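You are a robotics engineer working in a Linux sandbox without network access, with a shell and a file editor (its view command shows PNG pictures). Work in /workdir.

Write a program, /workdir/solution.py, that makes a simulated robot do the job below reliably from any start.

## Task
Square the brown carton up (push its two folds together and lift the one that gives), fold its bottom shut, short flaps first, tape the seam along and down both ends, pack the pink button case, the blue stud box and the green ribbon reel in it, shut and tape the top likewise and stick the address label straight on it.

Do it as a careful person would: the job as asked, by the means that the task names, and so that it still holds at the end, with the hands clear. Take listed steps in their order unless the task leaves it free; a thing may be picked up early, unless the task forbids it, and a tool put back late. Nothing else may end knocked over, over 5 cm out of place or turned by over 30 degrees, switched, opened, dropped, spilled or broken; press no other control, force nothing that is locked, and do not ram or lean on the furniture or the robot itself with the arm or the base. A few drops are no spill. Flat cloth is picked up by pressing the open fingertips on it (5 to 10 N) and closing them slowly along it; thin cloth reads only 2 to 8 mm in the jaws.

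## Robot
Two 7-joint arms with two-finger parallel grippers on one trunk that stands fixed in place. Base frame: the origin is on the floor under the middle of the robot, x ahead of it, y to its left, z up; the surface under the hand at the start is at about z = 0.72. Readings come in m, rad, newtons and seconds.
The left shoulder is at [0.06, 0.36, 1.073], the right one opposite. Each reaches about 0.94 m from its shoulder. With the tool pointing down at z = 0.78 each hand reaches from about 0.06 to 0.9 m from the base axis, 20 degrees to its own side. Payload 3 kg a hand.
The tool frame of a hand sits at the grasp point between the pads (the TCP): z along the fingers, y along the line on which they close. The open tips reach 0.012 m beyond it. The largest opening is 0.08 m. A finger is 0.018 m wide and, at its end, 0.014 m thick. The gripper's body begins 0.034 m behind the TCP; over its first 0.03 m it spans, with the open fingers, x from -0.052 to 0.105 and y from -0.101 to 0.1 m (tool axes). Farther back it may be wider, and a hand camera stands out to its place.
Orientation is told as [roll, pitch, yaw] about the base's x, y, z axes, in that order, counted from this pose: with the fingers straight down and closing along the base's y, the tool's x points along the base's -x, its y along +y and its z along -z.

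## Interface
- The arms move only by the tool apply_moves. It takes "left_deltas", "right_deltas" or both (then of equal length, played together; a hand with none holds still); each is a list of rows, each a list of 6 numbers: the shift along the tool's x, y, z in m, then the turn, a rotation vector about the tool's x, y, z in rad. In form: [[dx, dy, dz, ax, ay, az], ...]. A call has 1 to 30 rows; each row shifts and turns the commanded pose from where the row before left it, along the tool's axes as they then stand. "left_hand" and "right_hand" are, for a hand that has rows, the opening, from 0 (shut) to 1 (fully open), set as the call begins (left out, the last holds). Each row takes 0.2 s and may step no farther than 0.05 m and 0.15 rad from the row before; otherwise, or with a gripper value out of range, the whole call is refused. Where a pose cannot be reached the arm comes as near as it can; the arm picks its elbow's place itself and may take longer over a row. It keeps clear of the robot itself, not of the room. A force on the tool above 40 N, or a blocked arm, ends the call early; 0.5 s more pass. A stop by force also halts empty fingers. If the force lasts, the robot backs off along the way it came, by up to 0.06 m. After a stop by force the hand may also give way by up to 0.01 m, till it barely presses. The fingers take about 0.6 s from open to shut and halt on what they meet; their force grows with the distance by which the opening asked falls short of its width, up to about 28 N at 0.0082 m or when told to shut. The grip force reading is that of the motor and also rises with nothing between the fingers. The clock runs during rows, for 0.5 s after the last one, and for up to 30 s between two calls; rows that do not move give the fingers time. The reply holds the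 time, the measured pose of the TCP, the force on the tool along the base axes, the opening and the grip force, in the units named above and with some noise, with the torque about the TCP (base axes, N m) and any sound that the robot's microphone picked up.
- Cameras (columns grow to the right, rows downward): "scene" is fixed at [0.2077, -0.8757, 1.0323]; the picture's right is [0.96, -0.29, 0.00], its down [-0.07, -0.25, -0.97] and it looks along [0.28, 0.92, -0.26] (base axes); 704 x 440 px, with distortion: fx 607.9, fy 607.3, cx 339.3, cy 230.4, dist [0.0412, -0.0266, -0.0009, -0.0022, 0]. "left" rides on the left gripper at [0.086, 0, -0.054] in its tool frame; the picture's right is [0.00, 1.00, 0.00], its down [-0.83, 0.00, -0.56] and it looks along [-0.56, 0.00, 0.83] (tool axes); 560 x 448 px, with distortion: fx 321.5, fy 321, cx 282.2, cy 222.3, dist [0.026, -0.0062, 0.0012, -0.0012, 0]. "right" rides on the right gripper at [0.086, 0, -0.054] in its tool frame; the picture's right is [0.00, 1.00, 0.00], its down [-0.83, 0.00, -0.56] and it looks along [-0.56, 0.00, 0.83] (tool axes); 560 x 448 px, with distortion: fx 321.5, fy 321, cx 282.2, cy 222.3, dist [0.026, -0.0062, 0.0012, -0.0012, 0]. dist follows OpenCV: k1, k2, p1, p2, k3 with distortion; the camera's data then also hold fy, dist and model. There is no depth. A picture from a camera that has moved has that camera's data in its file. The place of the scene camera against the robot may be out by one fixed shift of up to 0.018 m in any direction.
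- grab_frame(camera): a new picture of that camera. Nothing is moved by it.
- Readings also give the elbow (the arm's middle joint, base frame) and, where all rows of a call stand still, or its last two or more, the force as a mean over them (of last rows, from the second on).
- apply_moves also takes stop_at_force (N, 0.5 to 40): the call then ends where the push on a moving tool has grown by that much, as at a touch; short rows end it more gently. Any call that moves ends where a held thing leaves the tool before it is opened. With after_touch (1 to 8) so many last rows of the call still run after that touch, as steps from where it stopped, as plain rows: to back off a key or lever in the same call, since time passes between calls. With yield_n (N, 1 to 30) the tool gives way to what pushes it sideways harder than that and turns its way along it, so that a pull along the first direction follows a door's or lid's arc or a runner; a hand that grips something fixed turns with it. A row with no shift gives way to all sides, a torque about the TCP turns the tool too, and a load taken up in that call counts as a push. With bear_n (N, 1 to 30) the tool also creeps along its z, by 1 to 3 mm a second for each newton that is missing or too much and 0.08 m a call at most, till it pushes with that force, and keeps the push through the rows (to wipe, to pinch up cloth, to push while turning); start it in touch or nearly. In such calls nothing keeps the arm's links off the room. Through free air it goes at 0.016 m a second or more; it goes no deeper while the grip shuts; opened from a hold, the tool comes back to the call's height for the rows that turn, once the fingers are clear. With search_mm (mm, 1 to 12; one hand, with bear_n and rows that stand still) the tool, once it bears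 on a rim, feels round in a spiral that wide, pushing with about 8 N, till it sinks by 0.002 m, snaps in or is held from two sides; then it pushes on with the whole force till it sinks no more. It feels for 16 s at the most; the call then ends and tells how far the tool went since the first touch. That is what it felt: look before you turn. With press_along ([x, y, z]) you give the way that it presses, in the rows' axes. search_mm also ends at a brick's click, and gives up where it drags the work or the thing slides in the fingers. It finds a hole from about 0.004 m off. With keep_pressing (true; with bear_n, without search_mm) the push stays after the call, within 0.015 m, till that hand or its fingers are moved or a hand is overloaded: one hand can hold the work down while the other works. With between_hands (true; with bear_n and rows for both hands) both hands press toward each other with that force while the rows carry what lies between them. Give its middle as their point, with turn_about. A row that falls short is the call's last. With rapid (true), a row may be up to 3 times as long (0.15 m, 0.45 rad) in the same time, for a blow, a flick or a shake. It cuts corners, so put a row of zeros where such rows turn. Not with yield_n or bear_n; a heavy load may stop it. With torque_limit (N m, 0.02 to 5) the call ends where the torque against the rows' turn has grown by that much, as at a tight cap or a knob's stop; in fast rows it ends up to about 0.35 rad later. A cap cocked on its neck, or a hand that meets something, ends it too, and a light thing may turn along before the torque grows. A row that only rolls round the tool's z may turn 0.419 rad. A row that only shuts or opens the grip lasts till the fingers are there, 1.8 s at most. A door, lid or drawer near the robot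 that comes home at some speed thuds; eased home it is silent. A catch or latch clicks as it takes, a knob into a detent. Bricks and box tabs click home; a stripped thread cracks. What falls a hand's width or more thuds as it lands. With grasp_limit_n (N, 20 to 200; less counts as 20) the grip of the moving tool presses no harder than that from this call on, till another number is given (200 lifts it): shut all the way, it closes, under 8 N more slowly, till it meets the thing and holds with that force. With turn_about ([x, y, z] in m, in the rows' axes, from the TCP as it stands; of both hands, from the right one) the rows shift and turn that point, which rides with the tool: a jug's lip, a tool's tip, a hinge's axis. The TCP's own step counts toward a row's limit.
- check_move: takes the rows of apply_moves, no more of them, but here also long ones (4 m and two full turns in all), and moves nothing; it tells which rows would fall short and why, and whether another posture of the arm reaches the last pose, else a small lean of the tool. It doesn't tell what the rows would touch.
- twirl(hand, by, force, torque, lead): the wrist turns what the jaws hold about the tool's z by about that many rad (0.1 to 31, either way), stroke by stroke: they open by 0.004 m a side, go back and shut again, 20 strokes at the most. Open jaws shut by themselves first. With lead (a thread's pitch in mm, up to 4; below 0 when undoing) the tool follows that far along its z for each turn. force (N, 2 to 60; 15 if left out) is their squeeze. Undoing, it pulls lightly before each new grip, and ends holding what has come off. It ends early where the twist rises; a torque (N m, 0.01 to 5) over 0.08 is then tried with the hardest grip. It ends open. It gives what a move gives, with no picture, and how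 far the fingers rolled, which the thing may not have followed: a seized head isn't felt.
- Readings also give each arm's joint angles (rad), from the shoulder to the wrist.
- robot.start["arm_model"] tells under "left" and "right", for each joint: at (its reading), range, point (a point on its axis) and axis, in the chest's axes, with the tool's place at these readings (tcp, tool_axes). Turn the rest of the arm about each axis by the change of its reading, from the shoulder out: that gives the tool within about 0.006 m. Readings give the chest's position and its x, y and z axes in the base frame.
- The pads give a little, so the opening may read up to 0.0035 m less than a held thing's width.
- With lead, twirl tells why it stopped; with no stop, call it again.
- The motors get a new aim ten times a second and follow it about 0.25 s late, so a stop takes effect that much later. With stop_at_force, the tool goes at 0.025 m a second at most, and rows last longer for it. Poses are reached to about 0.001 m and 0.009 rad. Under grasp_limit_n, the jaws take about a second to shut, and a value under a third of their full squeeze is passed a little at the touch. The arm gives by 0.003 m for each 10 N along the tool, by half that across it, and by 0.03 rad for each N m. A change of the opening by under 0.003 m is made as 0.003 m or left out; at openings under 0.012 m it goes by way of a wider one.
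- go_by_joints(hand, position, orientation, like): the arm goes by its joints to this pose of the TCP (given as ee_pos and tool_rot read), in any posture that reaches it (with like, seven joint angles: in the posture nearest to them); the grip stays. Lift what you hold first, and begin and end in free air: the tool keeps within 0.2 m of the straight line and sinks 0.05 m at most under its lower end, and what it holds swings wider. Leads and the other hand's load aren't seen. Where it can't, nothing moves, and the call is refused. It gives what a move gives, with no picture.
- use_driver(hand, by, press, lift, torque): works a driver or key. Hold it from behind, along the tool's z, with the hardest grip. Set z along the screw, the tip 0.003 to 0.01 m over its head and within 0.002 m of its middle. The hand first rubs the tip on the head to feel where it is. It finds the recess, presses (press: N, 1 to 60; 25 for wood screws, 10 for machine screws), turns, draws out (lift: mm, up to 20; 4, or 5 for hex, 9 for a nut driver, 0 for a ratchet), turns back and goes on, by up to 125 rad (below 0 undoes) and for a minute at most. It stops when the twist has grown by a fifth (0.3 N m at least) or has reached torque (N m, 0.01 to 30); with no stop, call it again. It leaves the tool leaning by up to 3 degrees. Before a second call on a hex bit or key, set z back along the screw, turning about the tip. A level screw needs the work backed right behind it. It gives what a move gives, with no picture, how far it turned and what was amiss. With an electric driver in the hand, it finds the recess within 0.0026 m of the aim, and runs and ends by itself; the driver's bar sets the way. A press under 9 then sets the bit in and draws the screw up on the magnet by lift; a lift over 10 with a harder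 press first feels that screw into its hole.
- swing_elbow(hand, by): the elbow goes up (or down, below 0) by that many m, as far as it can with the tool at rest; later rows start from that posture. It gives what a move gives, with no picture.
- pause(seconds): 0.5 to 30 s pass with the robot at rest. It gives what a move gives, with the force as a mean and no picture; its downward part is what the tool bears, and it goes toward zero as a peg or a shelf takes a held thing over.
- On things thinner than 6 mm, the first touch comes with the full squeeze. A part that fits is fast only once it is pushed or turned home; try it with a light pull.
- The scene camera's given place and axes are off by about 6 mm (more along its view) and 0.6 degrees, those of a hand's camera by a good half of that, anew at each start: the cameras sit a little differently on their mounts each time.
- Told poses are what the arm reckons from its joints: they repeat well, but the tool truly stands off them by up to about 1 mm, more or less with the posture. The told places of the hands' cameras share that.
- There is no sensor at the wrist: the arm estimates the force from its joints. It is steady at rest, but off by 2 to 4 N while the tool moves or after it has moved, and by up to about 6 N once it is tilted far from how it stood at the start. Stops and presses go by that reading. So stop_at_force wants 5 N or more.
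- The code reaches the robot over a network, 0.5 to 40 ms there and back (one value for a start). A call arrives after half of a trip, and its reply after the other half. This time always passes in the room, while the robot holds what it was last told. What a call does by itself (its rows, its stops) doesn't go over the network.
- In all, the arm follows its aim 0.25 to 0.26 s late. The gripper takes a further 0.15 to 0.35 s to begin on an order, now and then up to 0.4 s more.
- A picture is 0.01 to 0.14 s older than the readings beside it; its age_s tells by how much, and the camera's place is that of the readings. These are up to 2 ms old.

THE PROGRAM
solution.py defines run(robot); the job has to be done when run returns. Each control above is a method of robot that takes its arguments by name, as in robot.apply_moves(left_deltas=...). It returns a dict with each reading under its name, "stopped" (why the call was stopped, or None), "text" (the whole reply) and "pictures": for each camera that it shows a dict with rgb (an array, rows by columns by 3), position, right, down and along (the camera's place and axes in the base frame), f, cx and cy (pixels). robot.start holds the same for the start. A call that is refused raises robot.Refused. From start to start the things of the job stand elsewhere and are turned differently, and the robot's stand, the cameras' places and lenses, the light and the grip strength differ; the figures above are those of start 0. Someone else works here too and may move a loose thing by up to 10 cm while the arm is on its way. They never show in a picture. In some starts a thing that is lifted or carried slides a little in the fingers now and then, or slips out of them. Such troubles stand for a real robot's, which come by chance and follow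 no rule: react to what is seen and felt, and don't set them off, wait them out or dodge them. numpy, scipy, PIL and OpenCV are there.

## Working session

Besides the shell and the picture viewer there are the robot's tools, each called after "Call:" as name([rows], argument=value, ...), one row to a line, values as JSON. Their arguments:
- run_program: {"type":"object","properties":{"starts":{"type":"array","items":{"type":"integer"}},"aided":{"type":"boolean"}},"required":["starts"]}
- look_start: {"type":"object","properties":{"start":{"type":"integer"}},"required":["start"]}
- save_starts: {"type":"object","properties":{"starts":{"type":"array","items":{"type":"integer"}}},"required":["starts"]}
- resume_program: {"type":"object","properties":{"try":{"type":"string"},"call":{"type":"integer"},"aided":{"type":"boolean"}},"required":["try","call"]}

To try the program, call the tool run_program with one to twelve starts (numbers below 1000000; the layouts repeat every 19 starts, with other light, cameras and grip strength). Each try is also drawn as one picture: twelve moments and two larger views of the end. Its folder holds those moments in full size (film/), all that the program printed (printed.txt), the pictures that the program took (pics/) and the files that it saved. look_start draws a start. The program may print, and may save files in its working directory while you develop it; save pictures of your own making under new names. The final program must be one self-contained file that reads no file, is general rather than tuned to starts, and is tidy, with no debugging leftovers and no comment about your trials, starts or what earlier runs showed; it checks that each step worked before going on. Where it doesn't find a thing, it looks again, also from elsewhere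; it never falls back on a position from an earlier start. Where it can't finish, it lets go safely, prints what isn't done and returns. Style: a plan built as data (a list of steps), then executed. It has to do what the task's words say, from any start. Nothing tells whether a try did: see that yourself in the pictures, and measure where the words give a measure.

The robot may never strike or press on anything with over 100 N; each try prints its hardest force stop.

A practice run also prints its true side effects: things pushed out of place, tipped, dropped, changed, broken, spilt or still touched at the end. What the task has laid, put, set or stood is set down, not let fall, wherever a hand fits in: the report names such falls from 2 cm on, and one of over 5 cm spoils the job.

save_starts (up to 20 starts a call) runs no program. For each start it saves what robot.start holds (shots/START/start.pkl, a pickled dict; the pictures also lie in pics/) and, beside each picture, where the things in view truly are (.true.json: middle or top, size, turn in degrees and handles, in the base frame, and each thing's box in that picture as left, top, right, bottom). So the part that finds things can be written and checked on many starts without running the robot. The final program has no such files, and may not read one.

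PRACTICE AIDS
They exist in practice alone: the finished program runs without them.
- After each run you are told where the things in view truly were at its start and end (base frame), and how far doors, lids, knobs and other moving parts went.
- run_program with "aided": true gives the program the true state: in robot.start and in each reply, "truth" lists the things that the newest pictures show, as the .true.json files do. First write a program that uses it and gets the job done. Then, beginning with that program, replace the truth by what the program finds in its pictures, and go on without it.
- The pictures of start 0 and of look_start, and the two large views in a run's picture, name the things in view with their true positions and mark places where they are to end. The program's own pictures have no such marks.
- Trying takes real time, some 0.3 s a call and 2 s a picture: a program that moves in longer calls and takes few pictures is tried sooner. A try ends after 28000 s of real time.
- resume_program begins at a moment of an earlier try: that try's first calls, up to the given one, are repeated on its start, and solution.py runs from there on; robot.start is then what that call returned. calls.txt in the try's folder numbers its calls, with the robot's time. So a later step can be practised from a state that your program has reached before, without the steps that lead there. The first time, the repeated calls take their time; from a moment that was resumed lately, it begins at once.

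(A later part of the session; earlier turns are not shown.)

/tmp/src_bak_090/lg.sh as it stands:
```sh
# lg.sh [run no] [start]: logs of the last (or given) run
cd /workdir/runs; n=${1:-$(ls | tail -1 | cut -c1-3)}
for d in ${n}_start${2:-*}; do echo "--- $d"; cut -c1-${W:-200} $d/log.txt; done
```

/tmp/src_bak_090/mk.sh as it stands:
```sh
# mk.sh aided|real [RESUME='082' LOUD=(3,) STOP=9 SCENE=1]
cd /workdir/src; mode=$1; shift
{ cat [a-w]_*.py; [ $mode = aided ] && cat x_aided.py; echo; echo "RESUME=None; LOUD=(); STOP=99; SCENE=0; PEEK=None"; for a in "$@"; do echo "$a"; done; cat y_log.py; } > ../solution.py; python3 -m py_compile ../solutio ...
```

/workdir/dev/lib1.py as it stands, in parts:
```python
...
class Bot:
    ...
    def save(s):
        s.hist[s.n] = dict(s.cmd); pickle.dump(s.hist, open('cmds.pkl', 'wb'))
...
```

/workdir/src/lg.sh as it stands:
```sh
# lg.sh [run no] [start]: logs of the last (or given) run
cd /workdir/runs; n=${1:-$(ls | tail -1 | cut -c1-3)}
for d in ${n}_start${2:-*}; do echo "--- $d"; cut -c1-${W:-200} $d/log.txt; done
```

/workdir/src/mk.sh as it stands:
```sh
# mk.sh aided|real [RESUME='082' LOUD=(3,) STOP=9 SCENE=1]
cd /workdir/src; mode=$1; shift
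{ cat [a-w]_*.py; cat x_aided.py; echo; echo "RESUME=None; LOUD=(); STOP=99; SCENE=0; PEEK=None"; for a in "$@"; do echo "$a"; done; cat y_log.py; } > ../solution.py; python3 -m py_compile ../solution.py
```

View /tmp/m.png

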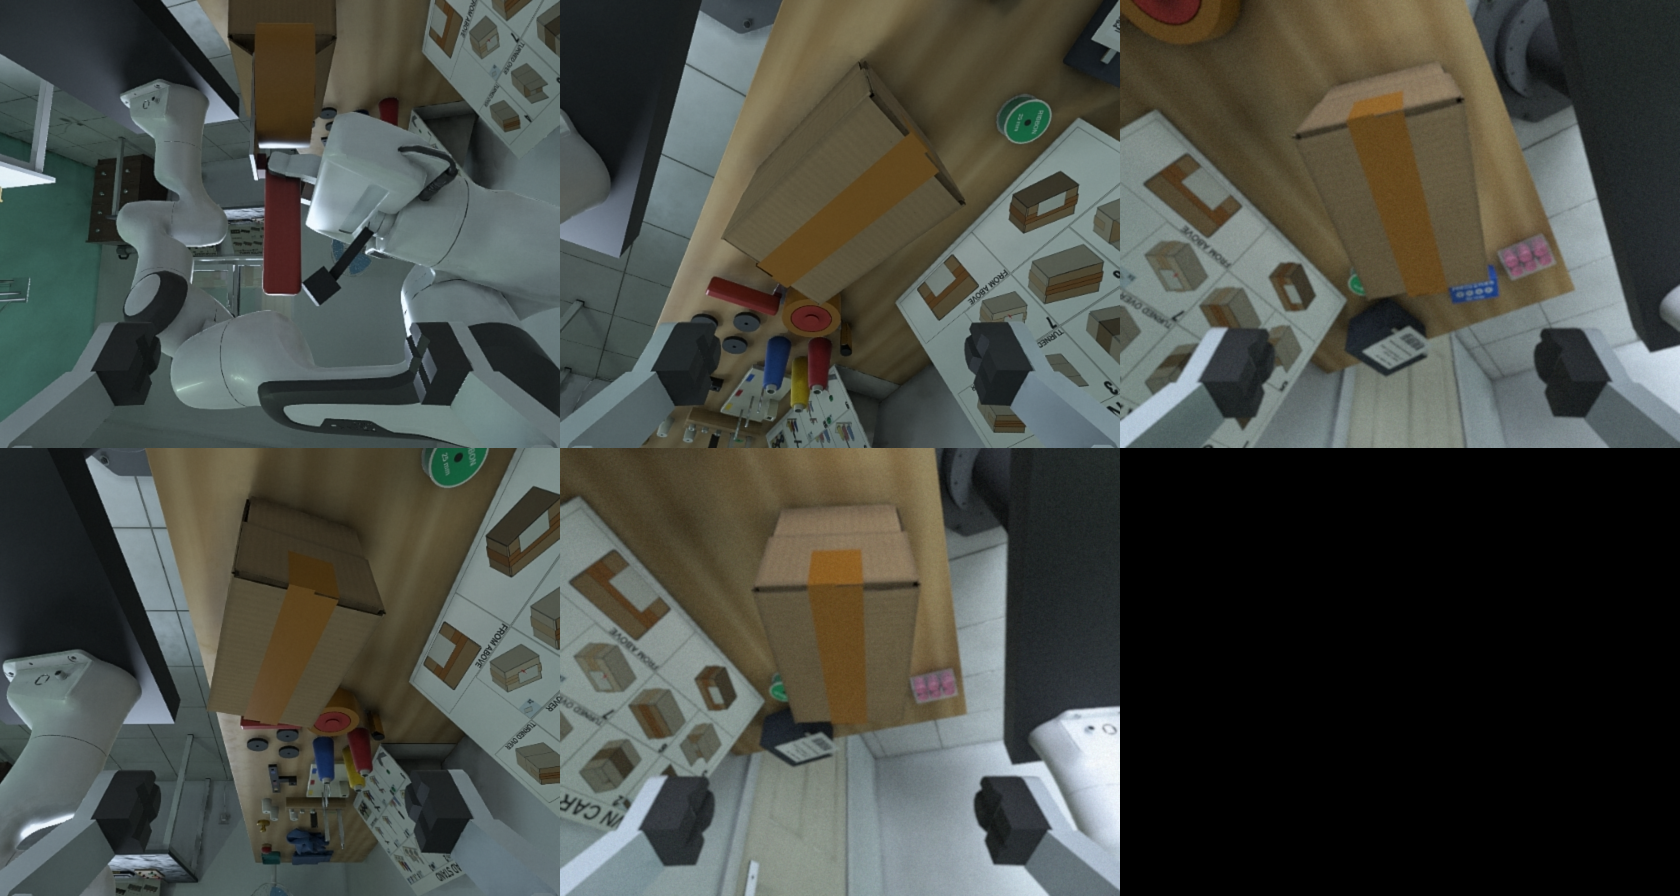

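```bash
cd /workdir; python3 -c "
from PIL import Image
im=Image.new('RGB',(1500,750))
im.paste(Image.open('runs/091_start16/pics/259_left.png').crop((250,80,380,210)).resize((750,750),Image.BICUBIC),(0,0))
im.paste(Image.open('runs/091_start16/pics/253_left.png').crop((290,90,420,220)).resize((750,750),Image.BICUBIC),(750,0))
im.save('/tmp/m.png')"
```

```text
(no output)
```

View /tmp/m.png

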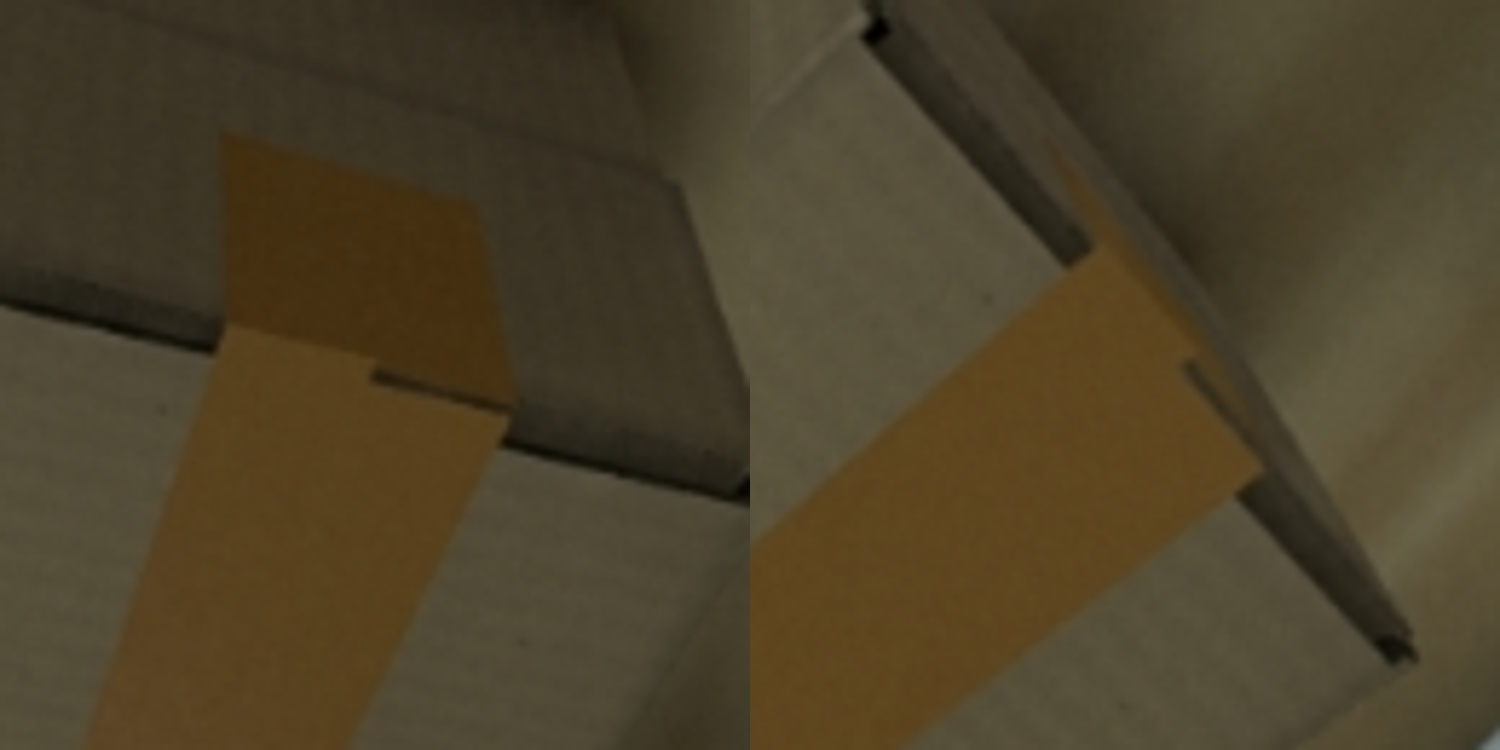

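```bash
cd /workdir; bash src/mk.sh real
```

```text
(no output)
```

Call:
run_program(starts=[20,22,23,24,25,26], aided=true)

```text
start 20: the program ran to its end; ended at 669 s after 342 calls; force stops 0; side effects: none; picture: runs/092_start20/film.png
truly, at the start (base frame, m): pink button case middle [0.371, 0.165, 0.735], turned 65.0 degrees; brown carton inside top [0.39, -0.116, 0.793], turned -76.0 degrees; blue stud box middle [0.483, 0.107, 0.736], turned 115.0 degrees; green ribbon reel middle [0.608, -0.098, 0.734], turned -102.0 degrees; address label middle [0.631, 0.156, 0.795], turned -110.0 degrees; label feeder middle [0.656, 0.147, 0.757], turned -110.0 degrees; brown carton back wall middle [0.465, -0.242, 0.731], turned to 178.0 degrees (shut 90.0, open 0.0); brown carton back bottom flap middle [0.384, -0.262, 0.731], turned to 0.0 degrees (shut 90.0, open 0.0); brown carton back top flap middle [0.546, -0.221, 0.731], turned to 0.0 degrees (shut 90.0, open 0.0); red tape gun middle [0.504, -0.43, 0.749], turned 3.0 degrees; brown carton front bottom flap middle [0.35, -0.126, 0.722], turned to 0.0 degrees (shut 90.0, open 0.0); brown carton left wall middle [0.422, -0.072, 0.728], turned to 2.0 degrees (shut 90.0, open 0.0); brown carton front top flap middle [0.512, -0.086, 0.722], turned to 0.0 degrees (shut 90.0, open 0.0); brown carton left bottom flap middle [0.345, -0.091, 0.728], turned to 0.0 degrees (shut 90.0, open 0.0); brown carton left top flap middle [0.5, -0.053, 0.728], turned to 0.0 degrees (shut 90.0, open 0.0); leaflet middle [0.793, -0.16, 0.853], turned -90.0 degrees
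truly, at the end (base frame, m): brown carton middle [0.362, -0.105, 0.839], turned -104.0 degrees; pink button case middle [0.371, 0.165, 0.735], turned 65.0 degrees; brown carton inside top [0.432, -0.123, 0.881], turned -104.0 degrees; blue stud box middle [0.494, 0.113, 0.736], turned 126.0 degrees; green ribbon reel middle [0.653, -0.069, 0.734], turned -102.0 degrees; address label middle [0.631, 0.156, 0.795], turned -110.0 degrees; brown carton right bottom flap middle [0.414, -0.196, 0.879], turned to 97.4 degrees (shut 90.0, open 0.0); brown carton right wall middle [0.404, -0.23, 0.839], turned to 87.4 degrees (shut 90.0, open 0.0); brown carton back bottom flap middle [0.472, -0.14, 0.909], turned to 53.0 degrees (shut 90.0, open 0.0); brown carton front bottom flap middle [0.39, -0.112, 0.908], turned to 53.3 degrees (shut 90.0, open 0.0); red tape gun middle [0.505, -0.432, 0.749], turned 0.0 degrees; brown carton back wall middle [0.5, -0.147, 0.839], turned to 92.6 degrees (shut 90.0, open 0.0); blue thread cone middle [0.552, -0.61, 0.774], turned -90.0 degrees; brown carton right top flap middle [0.404, -0.229, 0.759], turned to -0.0 degrees (shut 90.0, open 0.0); rubber pad middle [0.462, -0.572, 0.724], turned -90.0 degrees
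truly, parts that move: brown carton back wall turns from 90 (shut) to 0 (open) degrees: 178 at the start, 45.4 to 178 on the way, 92.6 at the end; brown carton back bottom flap turns from 90 (shut) to 0 (open) degrees: 0 at the start, 0 to 90.7 on the way, 53 at the end; brown carton back top flap turns from 90 (shut) to 0 (open) degrees: 0 at the start, -0.1 to 1.6 on the way, -0.1 at the end; brown carton front bottom flap turns from 90 (shut) to 0 (open) degrees: 0 at the start, 0 to 90.7 on the way, 53.3 at the end; brown carton left wall turns from 90 (shut) to 0 (open) degrees: 2 at the start, 2 to 134.6 on the way, 87.4 at the end; brown carton front top flap turns from 90 (shut) to 0 (open) degrees: 0 at the start, 0 to 2.9 on the way, 1.5 at the end; brown carton left bottom flap turns from 90 (shut) to 0 (open) degrees: 0 at the start, 0 to 160.1 on the way, 96.2 at the end; brown carton left top flap turns from 90 (shut) to 0 (open) degrees: 0 at the start, 0 to 0 on the way, -0 at the end
Could not tape the bottom: the tape is not cut
Could not tape the bottom: there is no room for the hands
Could not tape the bottom: there is no room for the hands
Could not tape the bottom: there is no room for the hands
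Not done: tape the bottom; put the tape gun back; check the bottom tape; set the carton straight; lay it on its side; stand it upright; spread the long top flaps; pack the pink button case; pack the blue stud box; pack the green ribbon reel; fold the short top flaps in; fold the long top flaps down; take the tape gun; tape the top; put the tape gun back; check the top tape; peel the label off; lay the label on the carton; press the label down

start 22: the program ran to its end; ended at 633 s after 328 calls; force stops 0; side effects: none; picture: runs/092_start22/film.png
truly, at the start (base frame, m): brown carton middle [0.4, -0.169, 0.722], turned -107.0 degrees; pink button case middle [0.341, 0.03, 0.735], turned -7.0 degrees; brown carton inside top [0.36, -0.157, 0.793], turned -107.0 degrees; blue stud box middle [0.443, 0.041, 0.736], turned -101.0 degrees; green ribbon reel middle [0.598, -0.111, 0.734], turned -60.0 degrees; address label middle [0.62, 0.042, 0.795], turned -71.0 degrees; label feeder middle [0.644, 0.05, 0.757], turned -71.0 degrees; brown carton back top flap middle [0.439, -0.328, 0.731], turned to 0.0 degrees (shut 90.0, open 0.0); brown carton back wall middle [0.359, -0.303, 0.731], turned to 178.0 degrees (shut 90.0, open 0.0); red tape gun middle [0.456, -0.52, 0.749], turned 8.0 degrees; brown carton front top flap middle [0.48, -0.194, 0.722], turned to 0.0 degrees (shut 90.0, open 0.0); leaflet middle [0.743, -0.26, 0.853], turned -90.0 degrees; brown carton left top flap middle [0.487, -0.159, 0.728], turned to 0.0 degrees (shut 90.0, open 0.0); brown carton back bottom flap middle [0.278, -0.278, 0.731], turned to 0.0 degrees (shut 90.0, open 0.0); brown carton left wall middle [0.41, -0.136, 0.728], turned to 2.0 degrees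 (shut 90.0, open 0.0); brown carton front bottom flap middle [0.32, -0.145, 0.722], turned to 0.0 degrees (shut 90.0, open 0.0)
truly, at the end (base frame, m): brown carton middle [0.33, -0.213, 0.839], turned -105.0 degrees; pink button case middle [0.341, 0.03, 0.735], turned -7.0 degrees; brown carton inside top [0.4, -0.232, 0.881], turned -105.0 degrees; blue stud box middle [0.443, 0.041, 0.736], turned -101.0 degrees; green ribbon reel middle [0.599, -0.142, 0.734], turned -61.0 degrees; address label middle [0.62, 0.042, 0.795], turned -71.0 degrees; brown carton right bottom flap middle [0.381, -0.303, 0.878], turned to 97.9 degrees (shut 90.0, open 0.0); brown carton back bottom flap middle [0.441, -0.246, 0.909], turned to 53.1 degrees (shut 90.0, open 0.0); brown carton front bottom flap middle [0.358, -0.22, 0.909], turned to 53.0 degrees (shut 90.0, open 0.0); brown carton right wall middle [0.371, -0.336, 0.839], turned to 88.7 degrees (shut 90.0, open 0.0); brown carton back wall middle [0.468, -0.254, 0.839], turned to 91.3 degrees (shut 90.0, open 0.0); brown carton left bottom flap middle [0.418, -0.164, 0.88], turned to 95.6 degrees (shut 90.0, open 0.0); brown carton right top flap middle [0.371, -0.336, 0.759], turned to -0.0 degrees (shut 90.0, open 0.0); red tape gun middle [0.455, -0.524, 0.749], turned 6.0 degrees; brown carton left wall middle [0.428, -0.13, 0.839], turned to 88.7 degrees (shut 90.0, open 0.0); brown carton back top flap middle [0.467, -0.254, 0.755], turned to 1.3 degrees (shut 90.0, open 0.0)
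truly, parts that move: brown carton back top flap turns from 90 (shut) to 0 (open) degrees: 0 at the start, 0 to 1.6 on the way, 1.3 at the end; brown carton back wall turns from 90 (shut) to 0 (open) degrees: 178 at the start, 45.2 to 178 on the way, 91.3 at the end; brown carton front top flap turns from 90 (shut) to 0 (open) degrees: 0 at the start, 0 to 1.3 on the way, 1.3 at the end; brown carton left top flap turns from 90 (shut) to 0 (open) degrees: 0 at the start, 0 to 0 on the way, 0 at the end; brown carton back bottom flap turns from 90 (shut) to 0 (open) degrees: 0 at the start, 0 to 90.8 on the way, 53.1 at the end; brown carton left wall turns from 90 (shut) to 0 (open) degrees: 2 at the start, 2 to 134.8 on the way, 88.7 at the end; brown carton front bottom flap turns from 90 (shut) to 0 (open) degrees: 0 at the start, 0 to 90.6 on the way, 53 at the end; brown carton left bottom flap turns from 90 (shut) to 0 (open) degrees: 0 at the start, 0 to 159.2 on the way, 95.6 at the end
Could not tape the bottom: the arms find no way to their places
Could not tape the bottom: the arms find no way to their places
Could not tape the bottom: the arms find no way to their places
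Could not tape the bottom: the arms find no way to their places
Not done: tape the bottom; put the tape gun back; check the bottom tape; set the carton straight; lay it on its side; stand it upright; spread the long top flaps; pack the pink button case; pack the blue stud box; pack the green ribbon reel; fold the short top flaps in; fold the long top flaps down; take the tape gun; tape the top; put the tape gun back; check the top tape; peel the label off; lay the label on the carton; press the label down

start 23: the program ran to its end; ended at 773 s after 399 calls; force stops 0; side effects: none; picture: runs/092_start23/film.png
truly, at the start (base frame, m): pink button case middle [0.377, 0.191, 0.735], turned -152.0 degrees; brown carton inside top [0.439, -0.074, 0.793], turned -113.0 degrees; blue stud box middle [0.482, 0.138, 0.736], turned 89.0 degrees; green ribbon reel middle [0.657, 0.01, 0.734], turned -70.0 degrees; address label middle [0.639, 0.155, 0.795], turned -91.0 degrees; leaflet middle [0.793, -0.16, 0.853], turned -90.0 degrees; brown carton front top flap middle [0.554, -0.123, 0.722], turned to 0.0 degrees (shut 90.0, open 0.0); brown carton left top flap middle [0.565, -0.09, 0.728], turned to 0.0 degrees (shut 90.0, open 0.0); brown carton back top flap middle [0.499, -0.252, 0.731], turned to 0.0 degrees (shut 90.0, open 0.0); label feeder middle [0.665, 0.155, 0.757], turned -91.0 degrees; brown carton left wall middle [0.491, -0.058, 0.728], turned to 2.0 degrees (shut 90.0, open 0.0); brown carton back wall middle [0.422, -0.219, 0.731], turned to 178.0 degrees (shut 90.0, open 0.0); red tape gun middle [0.505, -0.428, 0.749], turned 8.0 degrees; brown carton left bottom flap middle [0.418, -0.027, 0.728], turned to 0.0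 degrees (shut 90.0, open 0.0); brown carton front bottom flap middle [0.4, -0.058, 0.722], turned to 0.0 degrees (shut 90.0, open 0.0); brown carton back bottom flap middle [0.345, -0.186, 0.731], turned to 0.0 degrees (shut 90.0, open 0.0)
truly, at the end (base frame, m): brown carton middle [0.359, -0.097, 0.839], turned -105.0 degrees; pink button case middle [0.377, 0.191, 0.735], turned -152.0 degrees; blue stud box middle [0.526, 0.135, 0.736], turned 59.0 degrees; green ribbon reel middle [0.657, 0.01, 0.734], turned -70.0 degrees; address label middle [0.639, 0.155, 0.795], turned -91.0 degrees; brown carton right bottom flap middle [0.411, -0.187, 0.879], turned to 97.2 degrees (shut 90.0, open 0.0); brown carton right wall middle [0.401, -0.221, 0.839], turned to 87.3 degrees (shut 90.0, open 0.0); brown carton back bottom flap middle [0.469, -0.132, 0.909], turned to 52.3 degrees (shut 90.0, open 0.0); red tape gun middle [0.48, -0.449, 0.749], turned 16.0 degrees; brown carton front bottom flap middle [0.387, -0.104, 0.908], turned to 53.3 degrees (shut 90.0, open 0.0); brown carton back wall middle [0.496, -0.139, 0.839], turned to 92.7 degrees (shut 90.0, open 0.0); blue thread cone middle [0.552, -0.61, 0.774], turned -90.0 degrees; brown carton right top flap middle [0.4, -0.221, 0.759], turned to 0.0 degrees (shut 90.0, open 0.0); rubber pad middle [0.462, -0.572, 0.724], turned -90.0 degrees
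truly, parts that move: brown carton front top flap turns from 90 (shut) to 0 (open) degrees: 0 at the start, 0 to 2.8 on the way, 1.4 at the end; brown carton left top flap turns from 90 (shut) to 0 (open) degrees: 0 at the start, 0 to 0 on the way, -0 at the end; brown carton back top flap turns from 90 (shut) to 0 (open) degrees: 0 at the start, 0 to 1.3 on the way, 0.2 at the end; brown carton left wall turns from 90 (shut) to 0 (open) degrees: 2 at the start, 2 to 135 on the way, 87.3 at the end; brown carton back wall turns from 90 (shut) to 0 (open) degrees: 178 at the start, 45 to 178 on the way, 92.7 at the end; brown carton left bottom flap turns from 90 (shut) to 0 (open) degrees: 0 at the start, 0 to 160.9 on the way, 96.6 at the end; brown carton front bottom flap turns from 90 (shut) to 0 (open) degrees: 0 at the start, 0 to 90.6 on the way, 53.3 at the end; brown carton back bottom flap turns from 90 (shut) to 0 (open) degrees: 0 at the start, 0 to 90.7 on the way, 52.3 at the end
Could not tape the bottom: the tape is not cut
Could not take the tape gun: stopped in row 7 (right hand): the held thing left the tool; the commanded pose is now the measured one
Could not tape the bottom: the arms find no way to their places
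Could not tape the bottom: the arms find no way to their places
Could not tape the bottom: the arms find no way to their places
Not done: tape the bottom; put the tape gun back; check the bottom tape; set the carton straight; lay it on its side; stand it upright; spread the long top flaps; pack the pink button case; pack the blue stud box; pack the green ribbon reel; fold the short top flaps in; fold the long top flaps down; take the tape gun; tape the top; put the tape gun back; check the top tape; peel the label off; lay the label on the carton; press the label down

start 24: the program ran to its end; ended at 391 s after 195 calls; force stops 0; side effects: none; picture: runs/092_start24/film.png
truly, at the start (base frame, m): pink button case middle [0.384, -0.016, 0.735], turned -114.0 degrees; brown carton inside top [0.299, -0.209, 0.793], turned -83.0 degrees; blue stud box middle [0.486, -0.025, 0.736], turned -95.0 degrees; green ribbon reel middle [0.556, -0.167, 0.734], turned 62.0 degrees; address label middle [0.599, 0.022, 0.795], turned -93.0 degrees; brown carton back top flap middle [0.44, -0.334, 0.731], turned to 0.0 degrees (shut 90.0, open 0.0); brown carton back wall middle [0.357, -0.344, 0.731], turned to 178.0 degrees (shut 90.0, open 0.0); red tape gun middle [0.454, -0.579, 0.749], turned 10.0 degrees; leaflet middle [0.743, -0.31, 0.853], turned -90.0 degrees; brown carton back bottom flap middle [0.273, -0.353, 0.731], turned to 0.0 degrees (shut 90.0, open 0.0); label feeder middle [0.625, 0.021, 0.757], turned -93.0 degrees; brown carton front top flap middle [0.424, -0.195, 0.722], turned to 0.0 degrees (shut 90.0, open 0.0); brown carton left top flap middle [0.416, -0.161, 0.728], turned to 0.0 degrees (shut 90.0, open 0.0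); brown carton left wall middle [0.337, -0.17, 0.728], turned to 2.0 degrees (shut 90.0, open 0.0); brown carton front bottom flap middle [0.257, -0.214, 0.722], turned to 0.0 degrees (shut 90.0, open 0.0); red thread cone middle [0.582, -0.718, 0.774], turned -90.0 degrees
truly, at the end (base frame, m): brown carton middle [0.33, -0.251, 0.839], turned -106.0 degrees; pink button case middle [0.384, -0.016, 0.735], turned -114.0 degrees; brown carton inside top [0.399, -0.271, 0.881], turned -106.0 degrees; blue stud box middle [0.494, -0.022, 0.736], turned -100.0 degrees; green ribbon reel middle [0.556, -0.094, 0.734], turned 63.0 degrees; address label middle [0.599, 0.022, 0.795], turned -93.0 degrees; brown carton back bottom flap middle [0.468, -0.292, 0.923], turned to 0.0 degrees (shut 90.0, open 0.0); brown carton right bottom flap middle [0.38, -0.341, 0.878], turned to 97.6 degrees (shut 90.0, open 0.0); brown carton front bottom flap middle [0.33, -0.252, 0.923], turned to 0.2 degrees (shut 90.0, open 0.0); brown carton right wall middle [0.37, -0.374, 0.839], turned to 89.5 degrees (shut 90.0, open 0.0); brown carton back wall middle [0.468, -0.292, 0.839], turned to 90.5 degrees (shut 90.0, open 0.0); brown carton left bottom flap middle [0.418, -0.203, 0.879], turned to 97.1 degrees (shut 90.0, open 0.0); brown carton right top flap middle [0.37, -0.374, 0.759], turned to -0.0 degrees (shut 90.0, open 0.0); brown carton left wall middle [0.428, -0.169, 0.839], turned to 89.5 degrees (shut 90.0, open 0.0); brown carton back top flap middle [0.468, -0.292, 0.755], turned to 0.0 degrees (shut 90.0, open 0.0); red tape gun middle [0.454, -0.579, 0.749], turned 10.0 degrees
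truly, parts that move: brown carton back top flap turns from 90 (shut) to 0 (open) degrees: 0 at the start, 0 to 0 on the way, 0 at the end; brown carton back wall turns from 90 (shut) to 0 (open) degrees: 178 at the start, 46 to 178 on the way, 90.5 at the end; brown carton back bottom flap turns from 90 (shut) to 0 (open) degrees: 0 at the start, 0 to 0 on the way, 0 at the end; brown carton front top flap turns from 90 (shut) to 0 (open) degrees: 0 at the start, 0 to 0.4 on the way, 0.4 at the end; brown carton left top flap turns from 90 (shut) to 0 (open) degrees: 0 at the start, 0 to 0 on the way, -0 at the end; brown carton left wall turns from 90 (shut) to 0 (open) degrees: 2 at the start, 2 to 134 on the way, 89.5 at the end; brown carton front bottom flap turns from 90 (shut) to 0 (open) degrees: 0 at the start, 0 to 0.2 on the way, 0.2 at the end; brown carton left bottom flap turns from 90 (shut) to 0 (open) degrees: 0 at the start, 0 to 161.1 on the way, 97.1 at the end
Could not fold the long bottom flaps down: the arms find no way to their places
Could not fold the long bottom flaps down: the arms find no way to their places
Could not fold the long bottom flaps down: the arms find no way to their places
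Could not fold the long bottom flaps down: the arms find no way to their places
Not done: fold the long bottom flaps down; take the tape gun; tape the bottom; put the tape gun back; check the bottom tape; set the carton straight; lay it on its side; stand it upright; spread the long top flaps; pack the pink button case; pack the blue stud box; pack the green ribbon reel; fold the short top flaps in; fold the long top flaps down; take the tape gun; tape the top; put the tape gun back; check the top tape; peel the label off; lay the label on the carton; press the label down

start 25: the program ran to its end; ended at 1260 s after 622 calls; force stops 0; side effects: none; picture: runs/092_start25/film.png
truly, at the start (base frame, m): pink button case middle [0.322, 0.16, 0.735], turned 89.0 degrees; brown carton inside top [0.394, -0.08, 0.793], turned -85.0 degrees; blue stud box middle [0.411, 0.108, 0.736], turned -97.0 degrees; green ribbon reel middle [0.607, 0.01, 0.734], turned -70.0 degrees; address label middle [0.563, 0.157, 0.795], turned -103.0 degrees; label feeder middle [0.588, 0.151, 0.757], turned -103.0 degrees; leaflet middle [0.743, -0.16, 0.853], turned -90.0 degrees; brown carton back top flap middle [0.531, -0.209, 0.731], turned to 0.0 degrees (shut 90.0, open 0.0); brown carton back wall middle [0.447, -0.216, 0.731], turned to 178.0 degrees (shut 90.0, open 0.0); red tape gun middle [0.555, -0.458, 0.749], turned -2.0 degrees; brown carton back bottom flap middle [0.364, -0.223, 0.731], turned to 0.0 degrees (shut 90.0, open 0.0); brown carton front top flap middle [0.52, -0.07, 0.722], turned to 0.0 degrees (shut 90.0, open 0.0); brown carton left top flap middle [0.513, -0.035, 0.728], turned to 0.0 degrees (shut 90.0, open 0.0);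 red thread cone middle [0.582, -0.568, 0.774], turned -90.0 degrees; brown carton left wall middle [0.433, -0.042, 0.728], turned to 2.0 degrees (shut 90.0, open 0.0)
truly, at the end (base frame, m): brown carton middle [0.475, -0.174, 0.77], turned -110.0 degrees; address label middle [0.386, -0.136, 0.82], turned 160.0 degrees; brown carton right top flap middle [0.383, -0.217, 0.814], turned to 89.9 degrees (shut 90.0, open 0.0); brown carton right wall middle [0.371, -0.251, 0.77], turned to 89.1 degrees (shut 90.0, open 0.0); blue thread cone middle [0.502, -0.61, 0.774], turned -90.0 degrees; brown carton front top flap middle [0.442, -0.162, 0.818], turned to 90.3 degrees (shut 90.0, open 0.0); red tape gun middle [0.554, -0.459, 0.749], turned -2.0 degrees; red thread cone middle [0.582, -0.568, 0.774], turned -90.0 degrees; brown carton back top flap middle [0.373, -0.139, 0.818], turned to 90.2 degrees (shut 90.0, open 0.0); rubber pad middle [0.412, -0.572, 0.724], turned -90.0 degrees
truly, parts that move: brown carton back top flap turns from 90 (shut) to 0 (open) degrees: 0 at the start, -102.3 to 90.3 on the way, 90.2 at the end; brown carton back wall turns from 90 (shut) to 0 (open) degrees: 178 at the start, 45.7 to 178 on the way, 90.9 at the end; brown carton back bottom flap turns from 90 (shut) to 0 (open) degrees: 0 at the start, 0 to 90.7 on the way, 90 at the end; brown carton front top flap turns from 90 (shut) to 0 (open) degrees: 0 at the start, -102.2 to 90.3 on the way, 90.3 at the end; brown carton left top flap turns from 90 (shut) to 0 (open) degrees: 0 at the start, 0 to 142.1 on the way, 89.9 at the end; brown carton left wall turns from 90 (shut) to 0 (open) degrees: 2 at the start, 2 to 134.3 on the way, 89.1 at the end; brown carton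 left bottom flap turns from 90 (shut) to 0 (open) degrees: 0 at the start, 0 to 161.2 on the way, 89.7 at the end; brown carton front bottom flap turns from 90 (shut) to 0 (open) degrees: 0 at the start, 0 to 90.6 on the way, 90 at the end
The carton is packed, taped and labelled.

start 26: the program ran to its end; ended at 662 s after 342 calls; force stops 0; side effects: none; picture: runs/092_start26/film.png
truly, at the start (base frame, m): brown carton middle [0.516, -0.107, 0.722], turned -86.0 degrees; pink button case middle [0.417, 0.127, 0.735], turned 147.0 degrees; brown carton inside top [0.474, -0.109, 0.793], turned -86.0 degrees; blue stud box middle [0.518, 0.065, 0.736], turned 108.0 degrees; green ribbon reel middle [0.697, -0.033, 0.734], turned -74.0 degrees; address label middle [0.669, 0.108, 0.795], turned -86.0 degrees; label feeder middle [0.695, 0.11, 0.757], turned -86.0 degrees; brown carton back bottom flap middle [0.441, -0.252, 0.731], turned to 0.0 degrees (shut 90.0, open 0.0); brown carton back wall middle [0.525, -0.246, 0.731], turned to 178.0 degrees (shut 90.0, open 0.0); brown carton back top flap middle [0.609, -0.241, 0.731], turned to 0.0 degrees (shut 90.0, open 0.0); red tape gun middle [0.549, -0.463, 0.749], turned 8.0 degrees; brown carton front bottom flap middle [0.433, -0.112, 0.722], turned to 0.0 degrees (shut 90.0, open 0.0); brown carton left bottom flap middle [0.435, -0.077, 0.728], turned to 0.0 degrees (shut 90.0, open 0.0); brown carton left wall middle [0.514, -0.072, 0.728], turned to 2.0 degrees (shut 90.0, open 0.0); brown carton front top flap middle [0.6, -0.102, 0.722], turned to 0.0 degrees (shut 90.0, open 0.0); brown carton left top flap middle [0.594, -0.067, 0.728], turned to 0.0 degrees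 (shut 90.0, open 0.0)
truly, at the end (base frame, m): brown carton middle [0.407, -0.145, 0.839], turned -112.0 degrees; pink button case middle [0.417, 0.127, 0.735], turned 147.0 degrees; brown carton inside top [0.474, -0.171, 0.881], turned -112.0 degrees; blue stud box middle [0.57, 0.094, 0.736], turned 138.0 degrees; green ribbon reel middle [0.697, -0.063, 0.734], turned -73.0 degrees; address label middle [0.669, 0.108, 0.795], turned -86.0 degrees; brown carton right bottom flap middle [0.448, -0.24, 0.878], turned to 97.7 degrees (shut 90.0, open 0.0); brown carton right wall middle [0.434, -0.272, 0.839], turned to 88.3 degrees (shut 90.0, open 0.0); brown carton back bottom flap middle [0.513, -0.191, 0.909], turned to 53.0 degrees (shut 90.0, open 0.0); brown carton front bottom flap middle [0.434, -0.155, 0.909], turned to 53.0 degrees (shut 90.0, open 0.0); brown carton back wall middle [0.539, -0.202, 0.839], turned to 91.7 degrees (shut 90.0, open 0.0); brown carton right top flap middle [0.433, -0.272, 0.759], turned to -0.0 degrees (shut 90.0, open 0.0); red tape gun middle [0.55, -0.462, 0.749], turned 6.0 degrees; brown carton left bottom flap middle [0.499, -0.107, 0.88], turned to 95.8 degrees (shut 90.0, open 0.0)
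truly, parts that move: brown carton back bottom flap turns from 90 (shut) to 0 (open) degrees: 0 at the start, 0 to 90.7 on the way, 53 at the end; brown carton back wall turns from 90 (shut) to 0 (open) degrees: 178 at the start, 46 to 178 on the way, 91.7 at the end; brown carton back top flap turns from 90 (shut) to 0 (open) degrees: 0 at the start, 0 to 1.8 on the way, 1.5 at the end; brown carton front bottom flap turns from 90 (shut) to 0 (open) degrees: 0 at the start, 0 to 90.6 on the way, 53 at the end; brown carton left bottom flap turns from 90 (shut) to 0 (open) degrees: 0 at the start, 0 to 159.5 on the way, 95.8 at the end; brown carton left wall turns from 90 (shut) to 0 (open) degrees: 2 at the start, 2 to 134 on the way, 88.3 at the end; brown carton front top flap turns from 90 (shut) to 0 (open) degrees: 0 at the start, 0 to 1 on the way, 1 at the end; brown carton left top flap turns from 90 (shut) to 0 (open) degrees: 0 at the start, 0 to 0 on the way, -0 at the end
Could not tape the bottom: the arms find no way to their places
Could not tape the bottom: the arms find no way to their places
Could not tape the bottom: the arms find no way to their places
Could not tape the bottom: the arms find no way to their places
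Not done: tape the bottom; put the tape gun back; check the bottom tape; set the carton straight; lay it on its side; stand it upright; spread the long top flaps; pack the pink button case; pack the blue stud box; pack the green ribbon reel; fold the short top flaps in; fold the long top flaps down; take the tape gun; tape the top; put the tape gun back; check the top tape; peel the label off; lay the label on the carton; press the label down
```

```bash
cd /workdir; W=150 bash src/lg.sh 092 20; W=150 bash src/lg.sh 092 25
```

```text
--- 092_start20
== 0 @0 t=0 (0s) look the table over
   (29 leaflet 0.793 -0.160 0.853 -90.0 -> 0.793 -0.830 0.853 -90.0 t0)
   places 0.420 -0.054 3 | 0.420 -0.139 -19 | 0.460 -0.139 0 clutter ['0.44 -0.81 0.02 0.02', '0.59 -0.80 0.09 0.04', '0.56 -0.61 0.02 0.02', '0.63 -0
== 1 @36 t=40 (129s) move the goods out of the way
   (46 blue stud box 0.483 0.107 0.736 115.0 -> 0.494 0.113 0.736 126.0 t0)
   (46 leaflet 0.793 -0.830 0.853 -90.0 -> 0.793 -0.160 0.853 -90.0 t0)
   find 46 blue s0.41/0.13 off 1 -9 -18.1   
   (60 green ribbon reel 0.608 -0.098 0.734 -102.0 -> 0.653 -0.069 0.734 -102.0 t0)
   find 60 green s0.56/0.08 off 0 -0   
== 2 @60 t=115 (212s) slide the flat carton to where there is room
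   find 67 flat s0.32/0.96 off 1 0 -0.1   
   find 82 flat s0.32/1.01 off -2 -3 0.4   
== 3 @82 t=149 (258s) square the carton up
   room 86 12
   find 110 squared s0.35/1.03 off 3 15 -0.0 90  
   find 110 flat s0.15/0.22 off 3 104 -0.2   ERR 0 134 0.2
== 4 @110 t=208 (344s) stand it bottom up
   find 133 carton s0.27/1.12 off 1 -1 0.1 -0 0 2 2 90  
== 5 @133 t=253 (405s) fold the short bottom flaps in
   find 148 carton s0.29/1.30 off 0 -1 0.6 0 0 96 97 89  
== 6 @148 t=289 (453s) fold the long bottom flaps down
   find 165 carton s0.29/1.21 off 3 0 -0.3 53 52 97 97 89  
== 7 @165 t=328 (506s) take the tape gun
   find 170 tape s0.43/0.26 off -1 -1 -0.5   
== 8 @178 t=352 (532s) tape the bottom
   gun truth [0.488, 0.048, 1.065] -104.0 89 fit 0.459 0.058 1.063
   find 186 held s0.29/0.10 off 1 -31 -0.2   
Could not tape the bottom: the tape is not cut
== 7 @233 t=472 (738s) take the tape gun
   (237 red tape gun 0.488 0.048 1.065 -104.0 -> 0.504 -0.430 0.749 2.0 t0)
   find 238 carton s0.23/0.67 off 3 17 4.5 88 88 89 90 88  
   find 242 tape s0.44/0.27 off 0 -3 -0.8   
== 8 @251 t=500 (767s) tape the bottom
   gun truth [0.481, 0.067, 1.065] -101.0 90 fit 0.451 0.075 1.063
   find 259 held s0.28/0.09 off 1 -32 -0.3   
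   room 259 -2
Could not tape the bottom: there is no room for the hands
== 7 @269 t=535 (822s) take the tape gun
   (274 red tape gun 0.481 0.067 1.065 -101.0 -> 0.504 -0.431 0.749 2.0 t0)
   find 275 carton s0.23/0.63 off -0 0 0.0 90 90 90 90 87  
   find 279 tape s0.43/0.27 off -1 -1 -0.5   
   confirm 282 tape s0.37/0.14 off -2 -1 -0.4   ERR -3 -3 -1.3
== 8 @287 t=563 (861s) tape the bottom
   gun truth [0.481, 0.067, 1.065] -99.0 89 fit 0.451 0.075 1.063
   find 294 held s0.28/0.09 off 1 -31 -0.3   
   room 294 -2
Could not tape the bottom: there is no room for the hands
== 7 @304 t=597 (919s) take the tape gun
   (309 red tape gun 0.481 0.067 1.065 -99.0 -> 0.504 -0.432 0.749 1.0 t0)
   find 310 carton s0.23/0.65 off 0 0 -0.0 92 91 90 90 87  
   find 314 tape s0.44/0.27 off -1 -4 -0.8   
== 8 @322 t=628 (975s) tape the bottom
   gun truth [0.48, 0.067, 1.065] -102.0 90 fit 0.451 0.075 1.063
   find 329 held s0.29/0.09 off 1 -32 -0.3   
   room 329 -3
Could not tape the bottom: there is no room for the hands
Not done: tape the bottom; put the tape gun back; check the bottom tape; set the carton straight; lay it on its side; stand it upright; spread the lon
== end @342 t=669 (1053s) cpu 93 {'go_by_joints': 411, 'apply_moves': 393, 'grab_frame': 58, 'pause': 50}
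--- 092_start25
== 0 @0 t=0 (0s) look the table over
   (29 leaflet 0.743 -0.160 0.853 -90.0 -> 0.743 -0.830 0.853 -90.0 t0)
   places 0.436 -0.077 5 | 0.400 -0.159 -16 | 0.440 -0.159 0 clutter ['0.41 -0.81 0.02 0.02', '0.50 -0.61 0.02 0.02', '0.55 -0.80 0.09 0.05', '0.59 -0
== 1 @36 t=41 (143s) move the goods out of the way
   (50 blue stud box 0.411 0.108 0.736 -97.0 -> 0.463 0.156 0.736 -79.0 t0)
   find 50 blue s0.45/0.15 off -7 13 -12.1   
   room 52 6
   (54 leaflet 0.743 -0.830 0.853 -90.0 -> 0.743 -0.160 0.853 -90.0 t0)
   (60 blue stud box 0.463 0.156 0.736 -79.0 -> 0.475 0.129 0.736 -97.0 t0)
   find 60 blue s0.45/0.15 off 2 2 11.4   
   room 64 6
   (79 blue stud box 0.475 0.129 0.736 -97.0 -> 0.370 -0.410 0.736 -157.0 t0)
   find 79 blue s0.46/0.14 off -1 1 0.7   
   room 83 7
   (92 green ribbon reel 0.607 0.010 0.734 -70.0 -> 0.592 0.026 0.734 -70.0 t0)
   find 92 green s0.51/0.07 off 0 1   
== 2 @92 t=192 (328s) slide the flat carton to where there is room
   find 99 flat s0.38/1.24 off 1 -0 0.0   
== 3 @99 t=202 (341s) square the carton up
   find 127 squared s0.36/1.05 off -0 17 -0.2 90  
== 4 @127 t=261 (425s) stand it bottom up
   find 152 carton s0.28/1.16 off -0 1 0.2 -0 0 1 1 88  
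== 5 @152 t=314 (491s) fold the short bottom flaps in
   find 165 carton s0.30/1.40 off -0 0 0.8 -0 0 97 97 89  
== 6 @165 t=349 (542s) fold the long bottom flaps down
   find 182 carton s0.31/1.34 off 1 -0 -0.1 53 52 96 97 89  
== 7 @182 t=388 (589s) take the tape gun
   find 187 tape s0.44/0.22 off 0 -1 -0.5   
   room 188 7
== 8 @195 t=413 (616s) tape the bottom
   gun truth [0.453, 0.035, 1.065] -101.0 90 fit 0.452 0.036 1.065
   find 203 held s0.39/0.06 off -0 -2 -0.2   
   heard 236 ['snap']
== 9 @239 t=513 (795s) put the tape gun back
   room 243 7
   (253 red tape gun 0.453 0.035 1.065 -101.0 -> 0.555 -0.459 0.749 -2.0 t0)
   find 253 tape s0.43/0.21 off -0 -3 -0.6   
== 10 @253 t=536 (827s) check the bottom tape
   find 259 carton s0.24/0.71 off -4 -1 1.2 83 84 90 90 88  
   tape 264 1.00 1.00 1.00
== 11 @264 t=549 (846s) set the carton straight
   confirm 274 carton s0.22/0.11 off -10 -0 -0.4 80 84 90 90 89  ERR -10 -1 0.1
   find 285 carton s0.23/0.70 off -0 -0 -0.0 83 84 90 90 88  
   find 303 carton s0.24/0.96 off -5 -0 1.9 60 85 90 90 88  
== 12 @303 t=618 (937s) lay it on its side
   find 323 lying s0.34/1.21 off 0 -2 0.2 92  
   find 323 carton s0.15/0.35 off 32 -6 -3.5 28 94 34 53 92  ERR -51 -1 -2.8
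== 13 @323 t=659 (1017s) stand it upright
   confirm 332 lying s0.28/0.24 off 4 -2 -2.3 86  ERR 4 -4 -2.1
   find 346 carton s0.27/0.95 off 0 -8 -0.3 1 1 0 0 88  
   find 346 lying s0.14/0.17 off -33 -9 -16.4 91  
== 14 @346 t=702 (1088s) spread the long top flaps
   find 364 carton s0.35/1.64 off -1 0 -0.2 -60 -59 0 0 88  
== 15 @364 t=740 (1140s) pack the pink button case
   confirm 372 pink s0.13/0.04 off -7 1 0.9   ERR -7 1 0.8
   (391 pink button case 0.322 0.160 0.735 89.0 -> 0.414 -0.113 0.743 74.0 t0)
   find 392 carton s0.34/1.60 off -0 -0 -0.2 -60 -59 0 0 88  
   inside 392 0.051
== 16 @392 t=794 (1211s) pack the blue stud box
   (420 blue stud box 0.370 -0.410 0.736 -157.0 -> 0.383 -0.214 0.743 73.0 t0)
   find 421 carton s0.33/1.56 off 0 -0 0.1 -60 -59 -0 0 88  
   inside 421 -0.050
== 17 @421 t=851 (1276s) pack the green ribbon reel
   (449 green ribbon reel 0.592 0.026 0.734 -70.0 -> 0.401 -0.160 0.773 131.0 t3)
   find 450 carton s0.33/1.55 off 0 -1 -0.2 -61 -59 -0 0 88  
   inside 450 0.005
== 18 @450 t=907 (1349s) fold the short top flaps in
   [460] r p=0.362 -0.289 0.803 e=2.9 3.6 4.1 F=2.0 6.4 25.1 g=0.08 q=-0.81 0.14 0.82 2.95 -0.73 0.11 1.02
   find 468 carton s0.39/2.10 off 0 -1 -0.4 -61 -59 86 85 88  
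== 19 @468 t=952 (1416s) fold the long top flaps down
   (485 pink button case 0.414 -0.114 0.742 73.0 -> 0.420 -0.115 0.742 72.0 t0)
   (485 blue stud box 0.382 -0.215 0.743 72.0 -> 0.390 -0.217 0.743 71.0 t0)
   (485 green ribbon reel 0.401 -0.161 0.772 130.0 -> 0.410 -0.163 0.772 130.0 t3)
   find 486 carton s0.29/1.14 off 7 1 -0.1 48 47 88 87 89  
== 20 @486 t=994 (1485s) take the tape gun
   find 491 tape s0.44/0.22 off 0 0 0.1   
   room 492 6
== 21 @499 t=1019 (1521s) tape the top
   gun truth [0.464, 0.023, 0.997] -105.0 90 fit 0.463 0.023 0.997
   find 507 held s0.39/0.06 off -1 -1 0.2   
   REFUSED 507 go_by_joints: it found no way there; nothing moved right 0.74 0.72 0.10 1.71 1.59 2.32 0.05
   heard 542 ['snap']
== 22 @545 t=1123 (1768s) put the tape gun back
   room 551 7
   (561 red tape gun 0.464 0.023 0.997 -105.0 -> 0.554 -0.459 0.749 -2.0 t0)
   find 561 tape s0.44/0.22 off -0 -2 -0.6   
== 23 @561 t=1149 (1811s) check the top tape
   find 567 carton s0.24/0.63 off -0 -0 -0.4 86 85 90 90 89  
   tape 573 1.00 1.00 1.00
== 24 @573 t=1164 (1835s) peel the label off
   find 580 label s0.51/0.50 off -0 -0 -0.0   
== 25 @590 t=1193 (1879s) lay the label on the carton
== 26 @599 t=1212 (1918s) press the label down
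   (605 pink button case 0.420 -0.116 0.742 72.0 -> 0.425 -0.097 0.742 70.0 t0)
   (605 blue stud box 0.390 -0.217 0.743 71.0 -> 0.391 -0.198 0.743 69.0 t0)
   (605 green ribbon reel 0.409 -0.163 0.772 130.0 -> 0.412 -0.144 0.772 128.0 t2)
   (605 address label 0.566 0.156 0.886 -103.0 -> 0.386 -0.136 0.820 160.0 t0)
   find 606 carton s0.25/0.68 off -3 18 -2.4 86 84 89 90 89  
   find 606 stuck s0.50/0.51 off -26 -4 -2.7   
   find 618 carton s0.25/0.70 off -0 0 -0.1 86 84 90 90 89  
   find 618 stuck s0.50/0.50 off -26 -4 -2.7   
== 27 @618 t=1252 (1955s) take the hands away
The carton is packed, taped and labelled.
== end @621 t=1260 (1964s) cpu 161 {'go_by_joints': 762, 'apply_moves': 786, 'grab_frame': 95, 'pause': 98}
```

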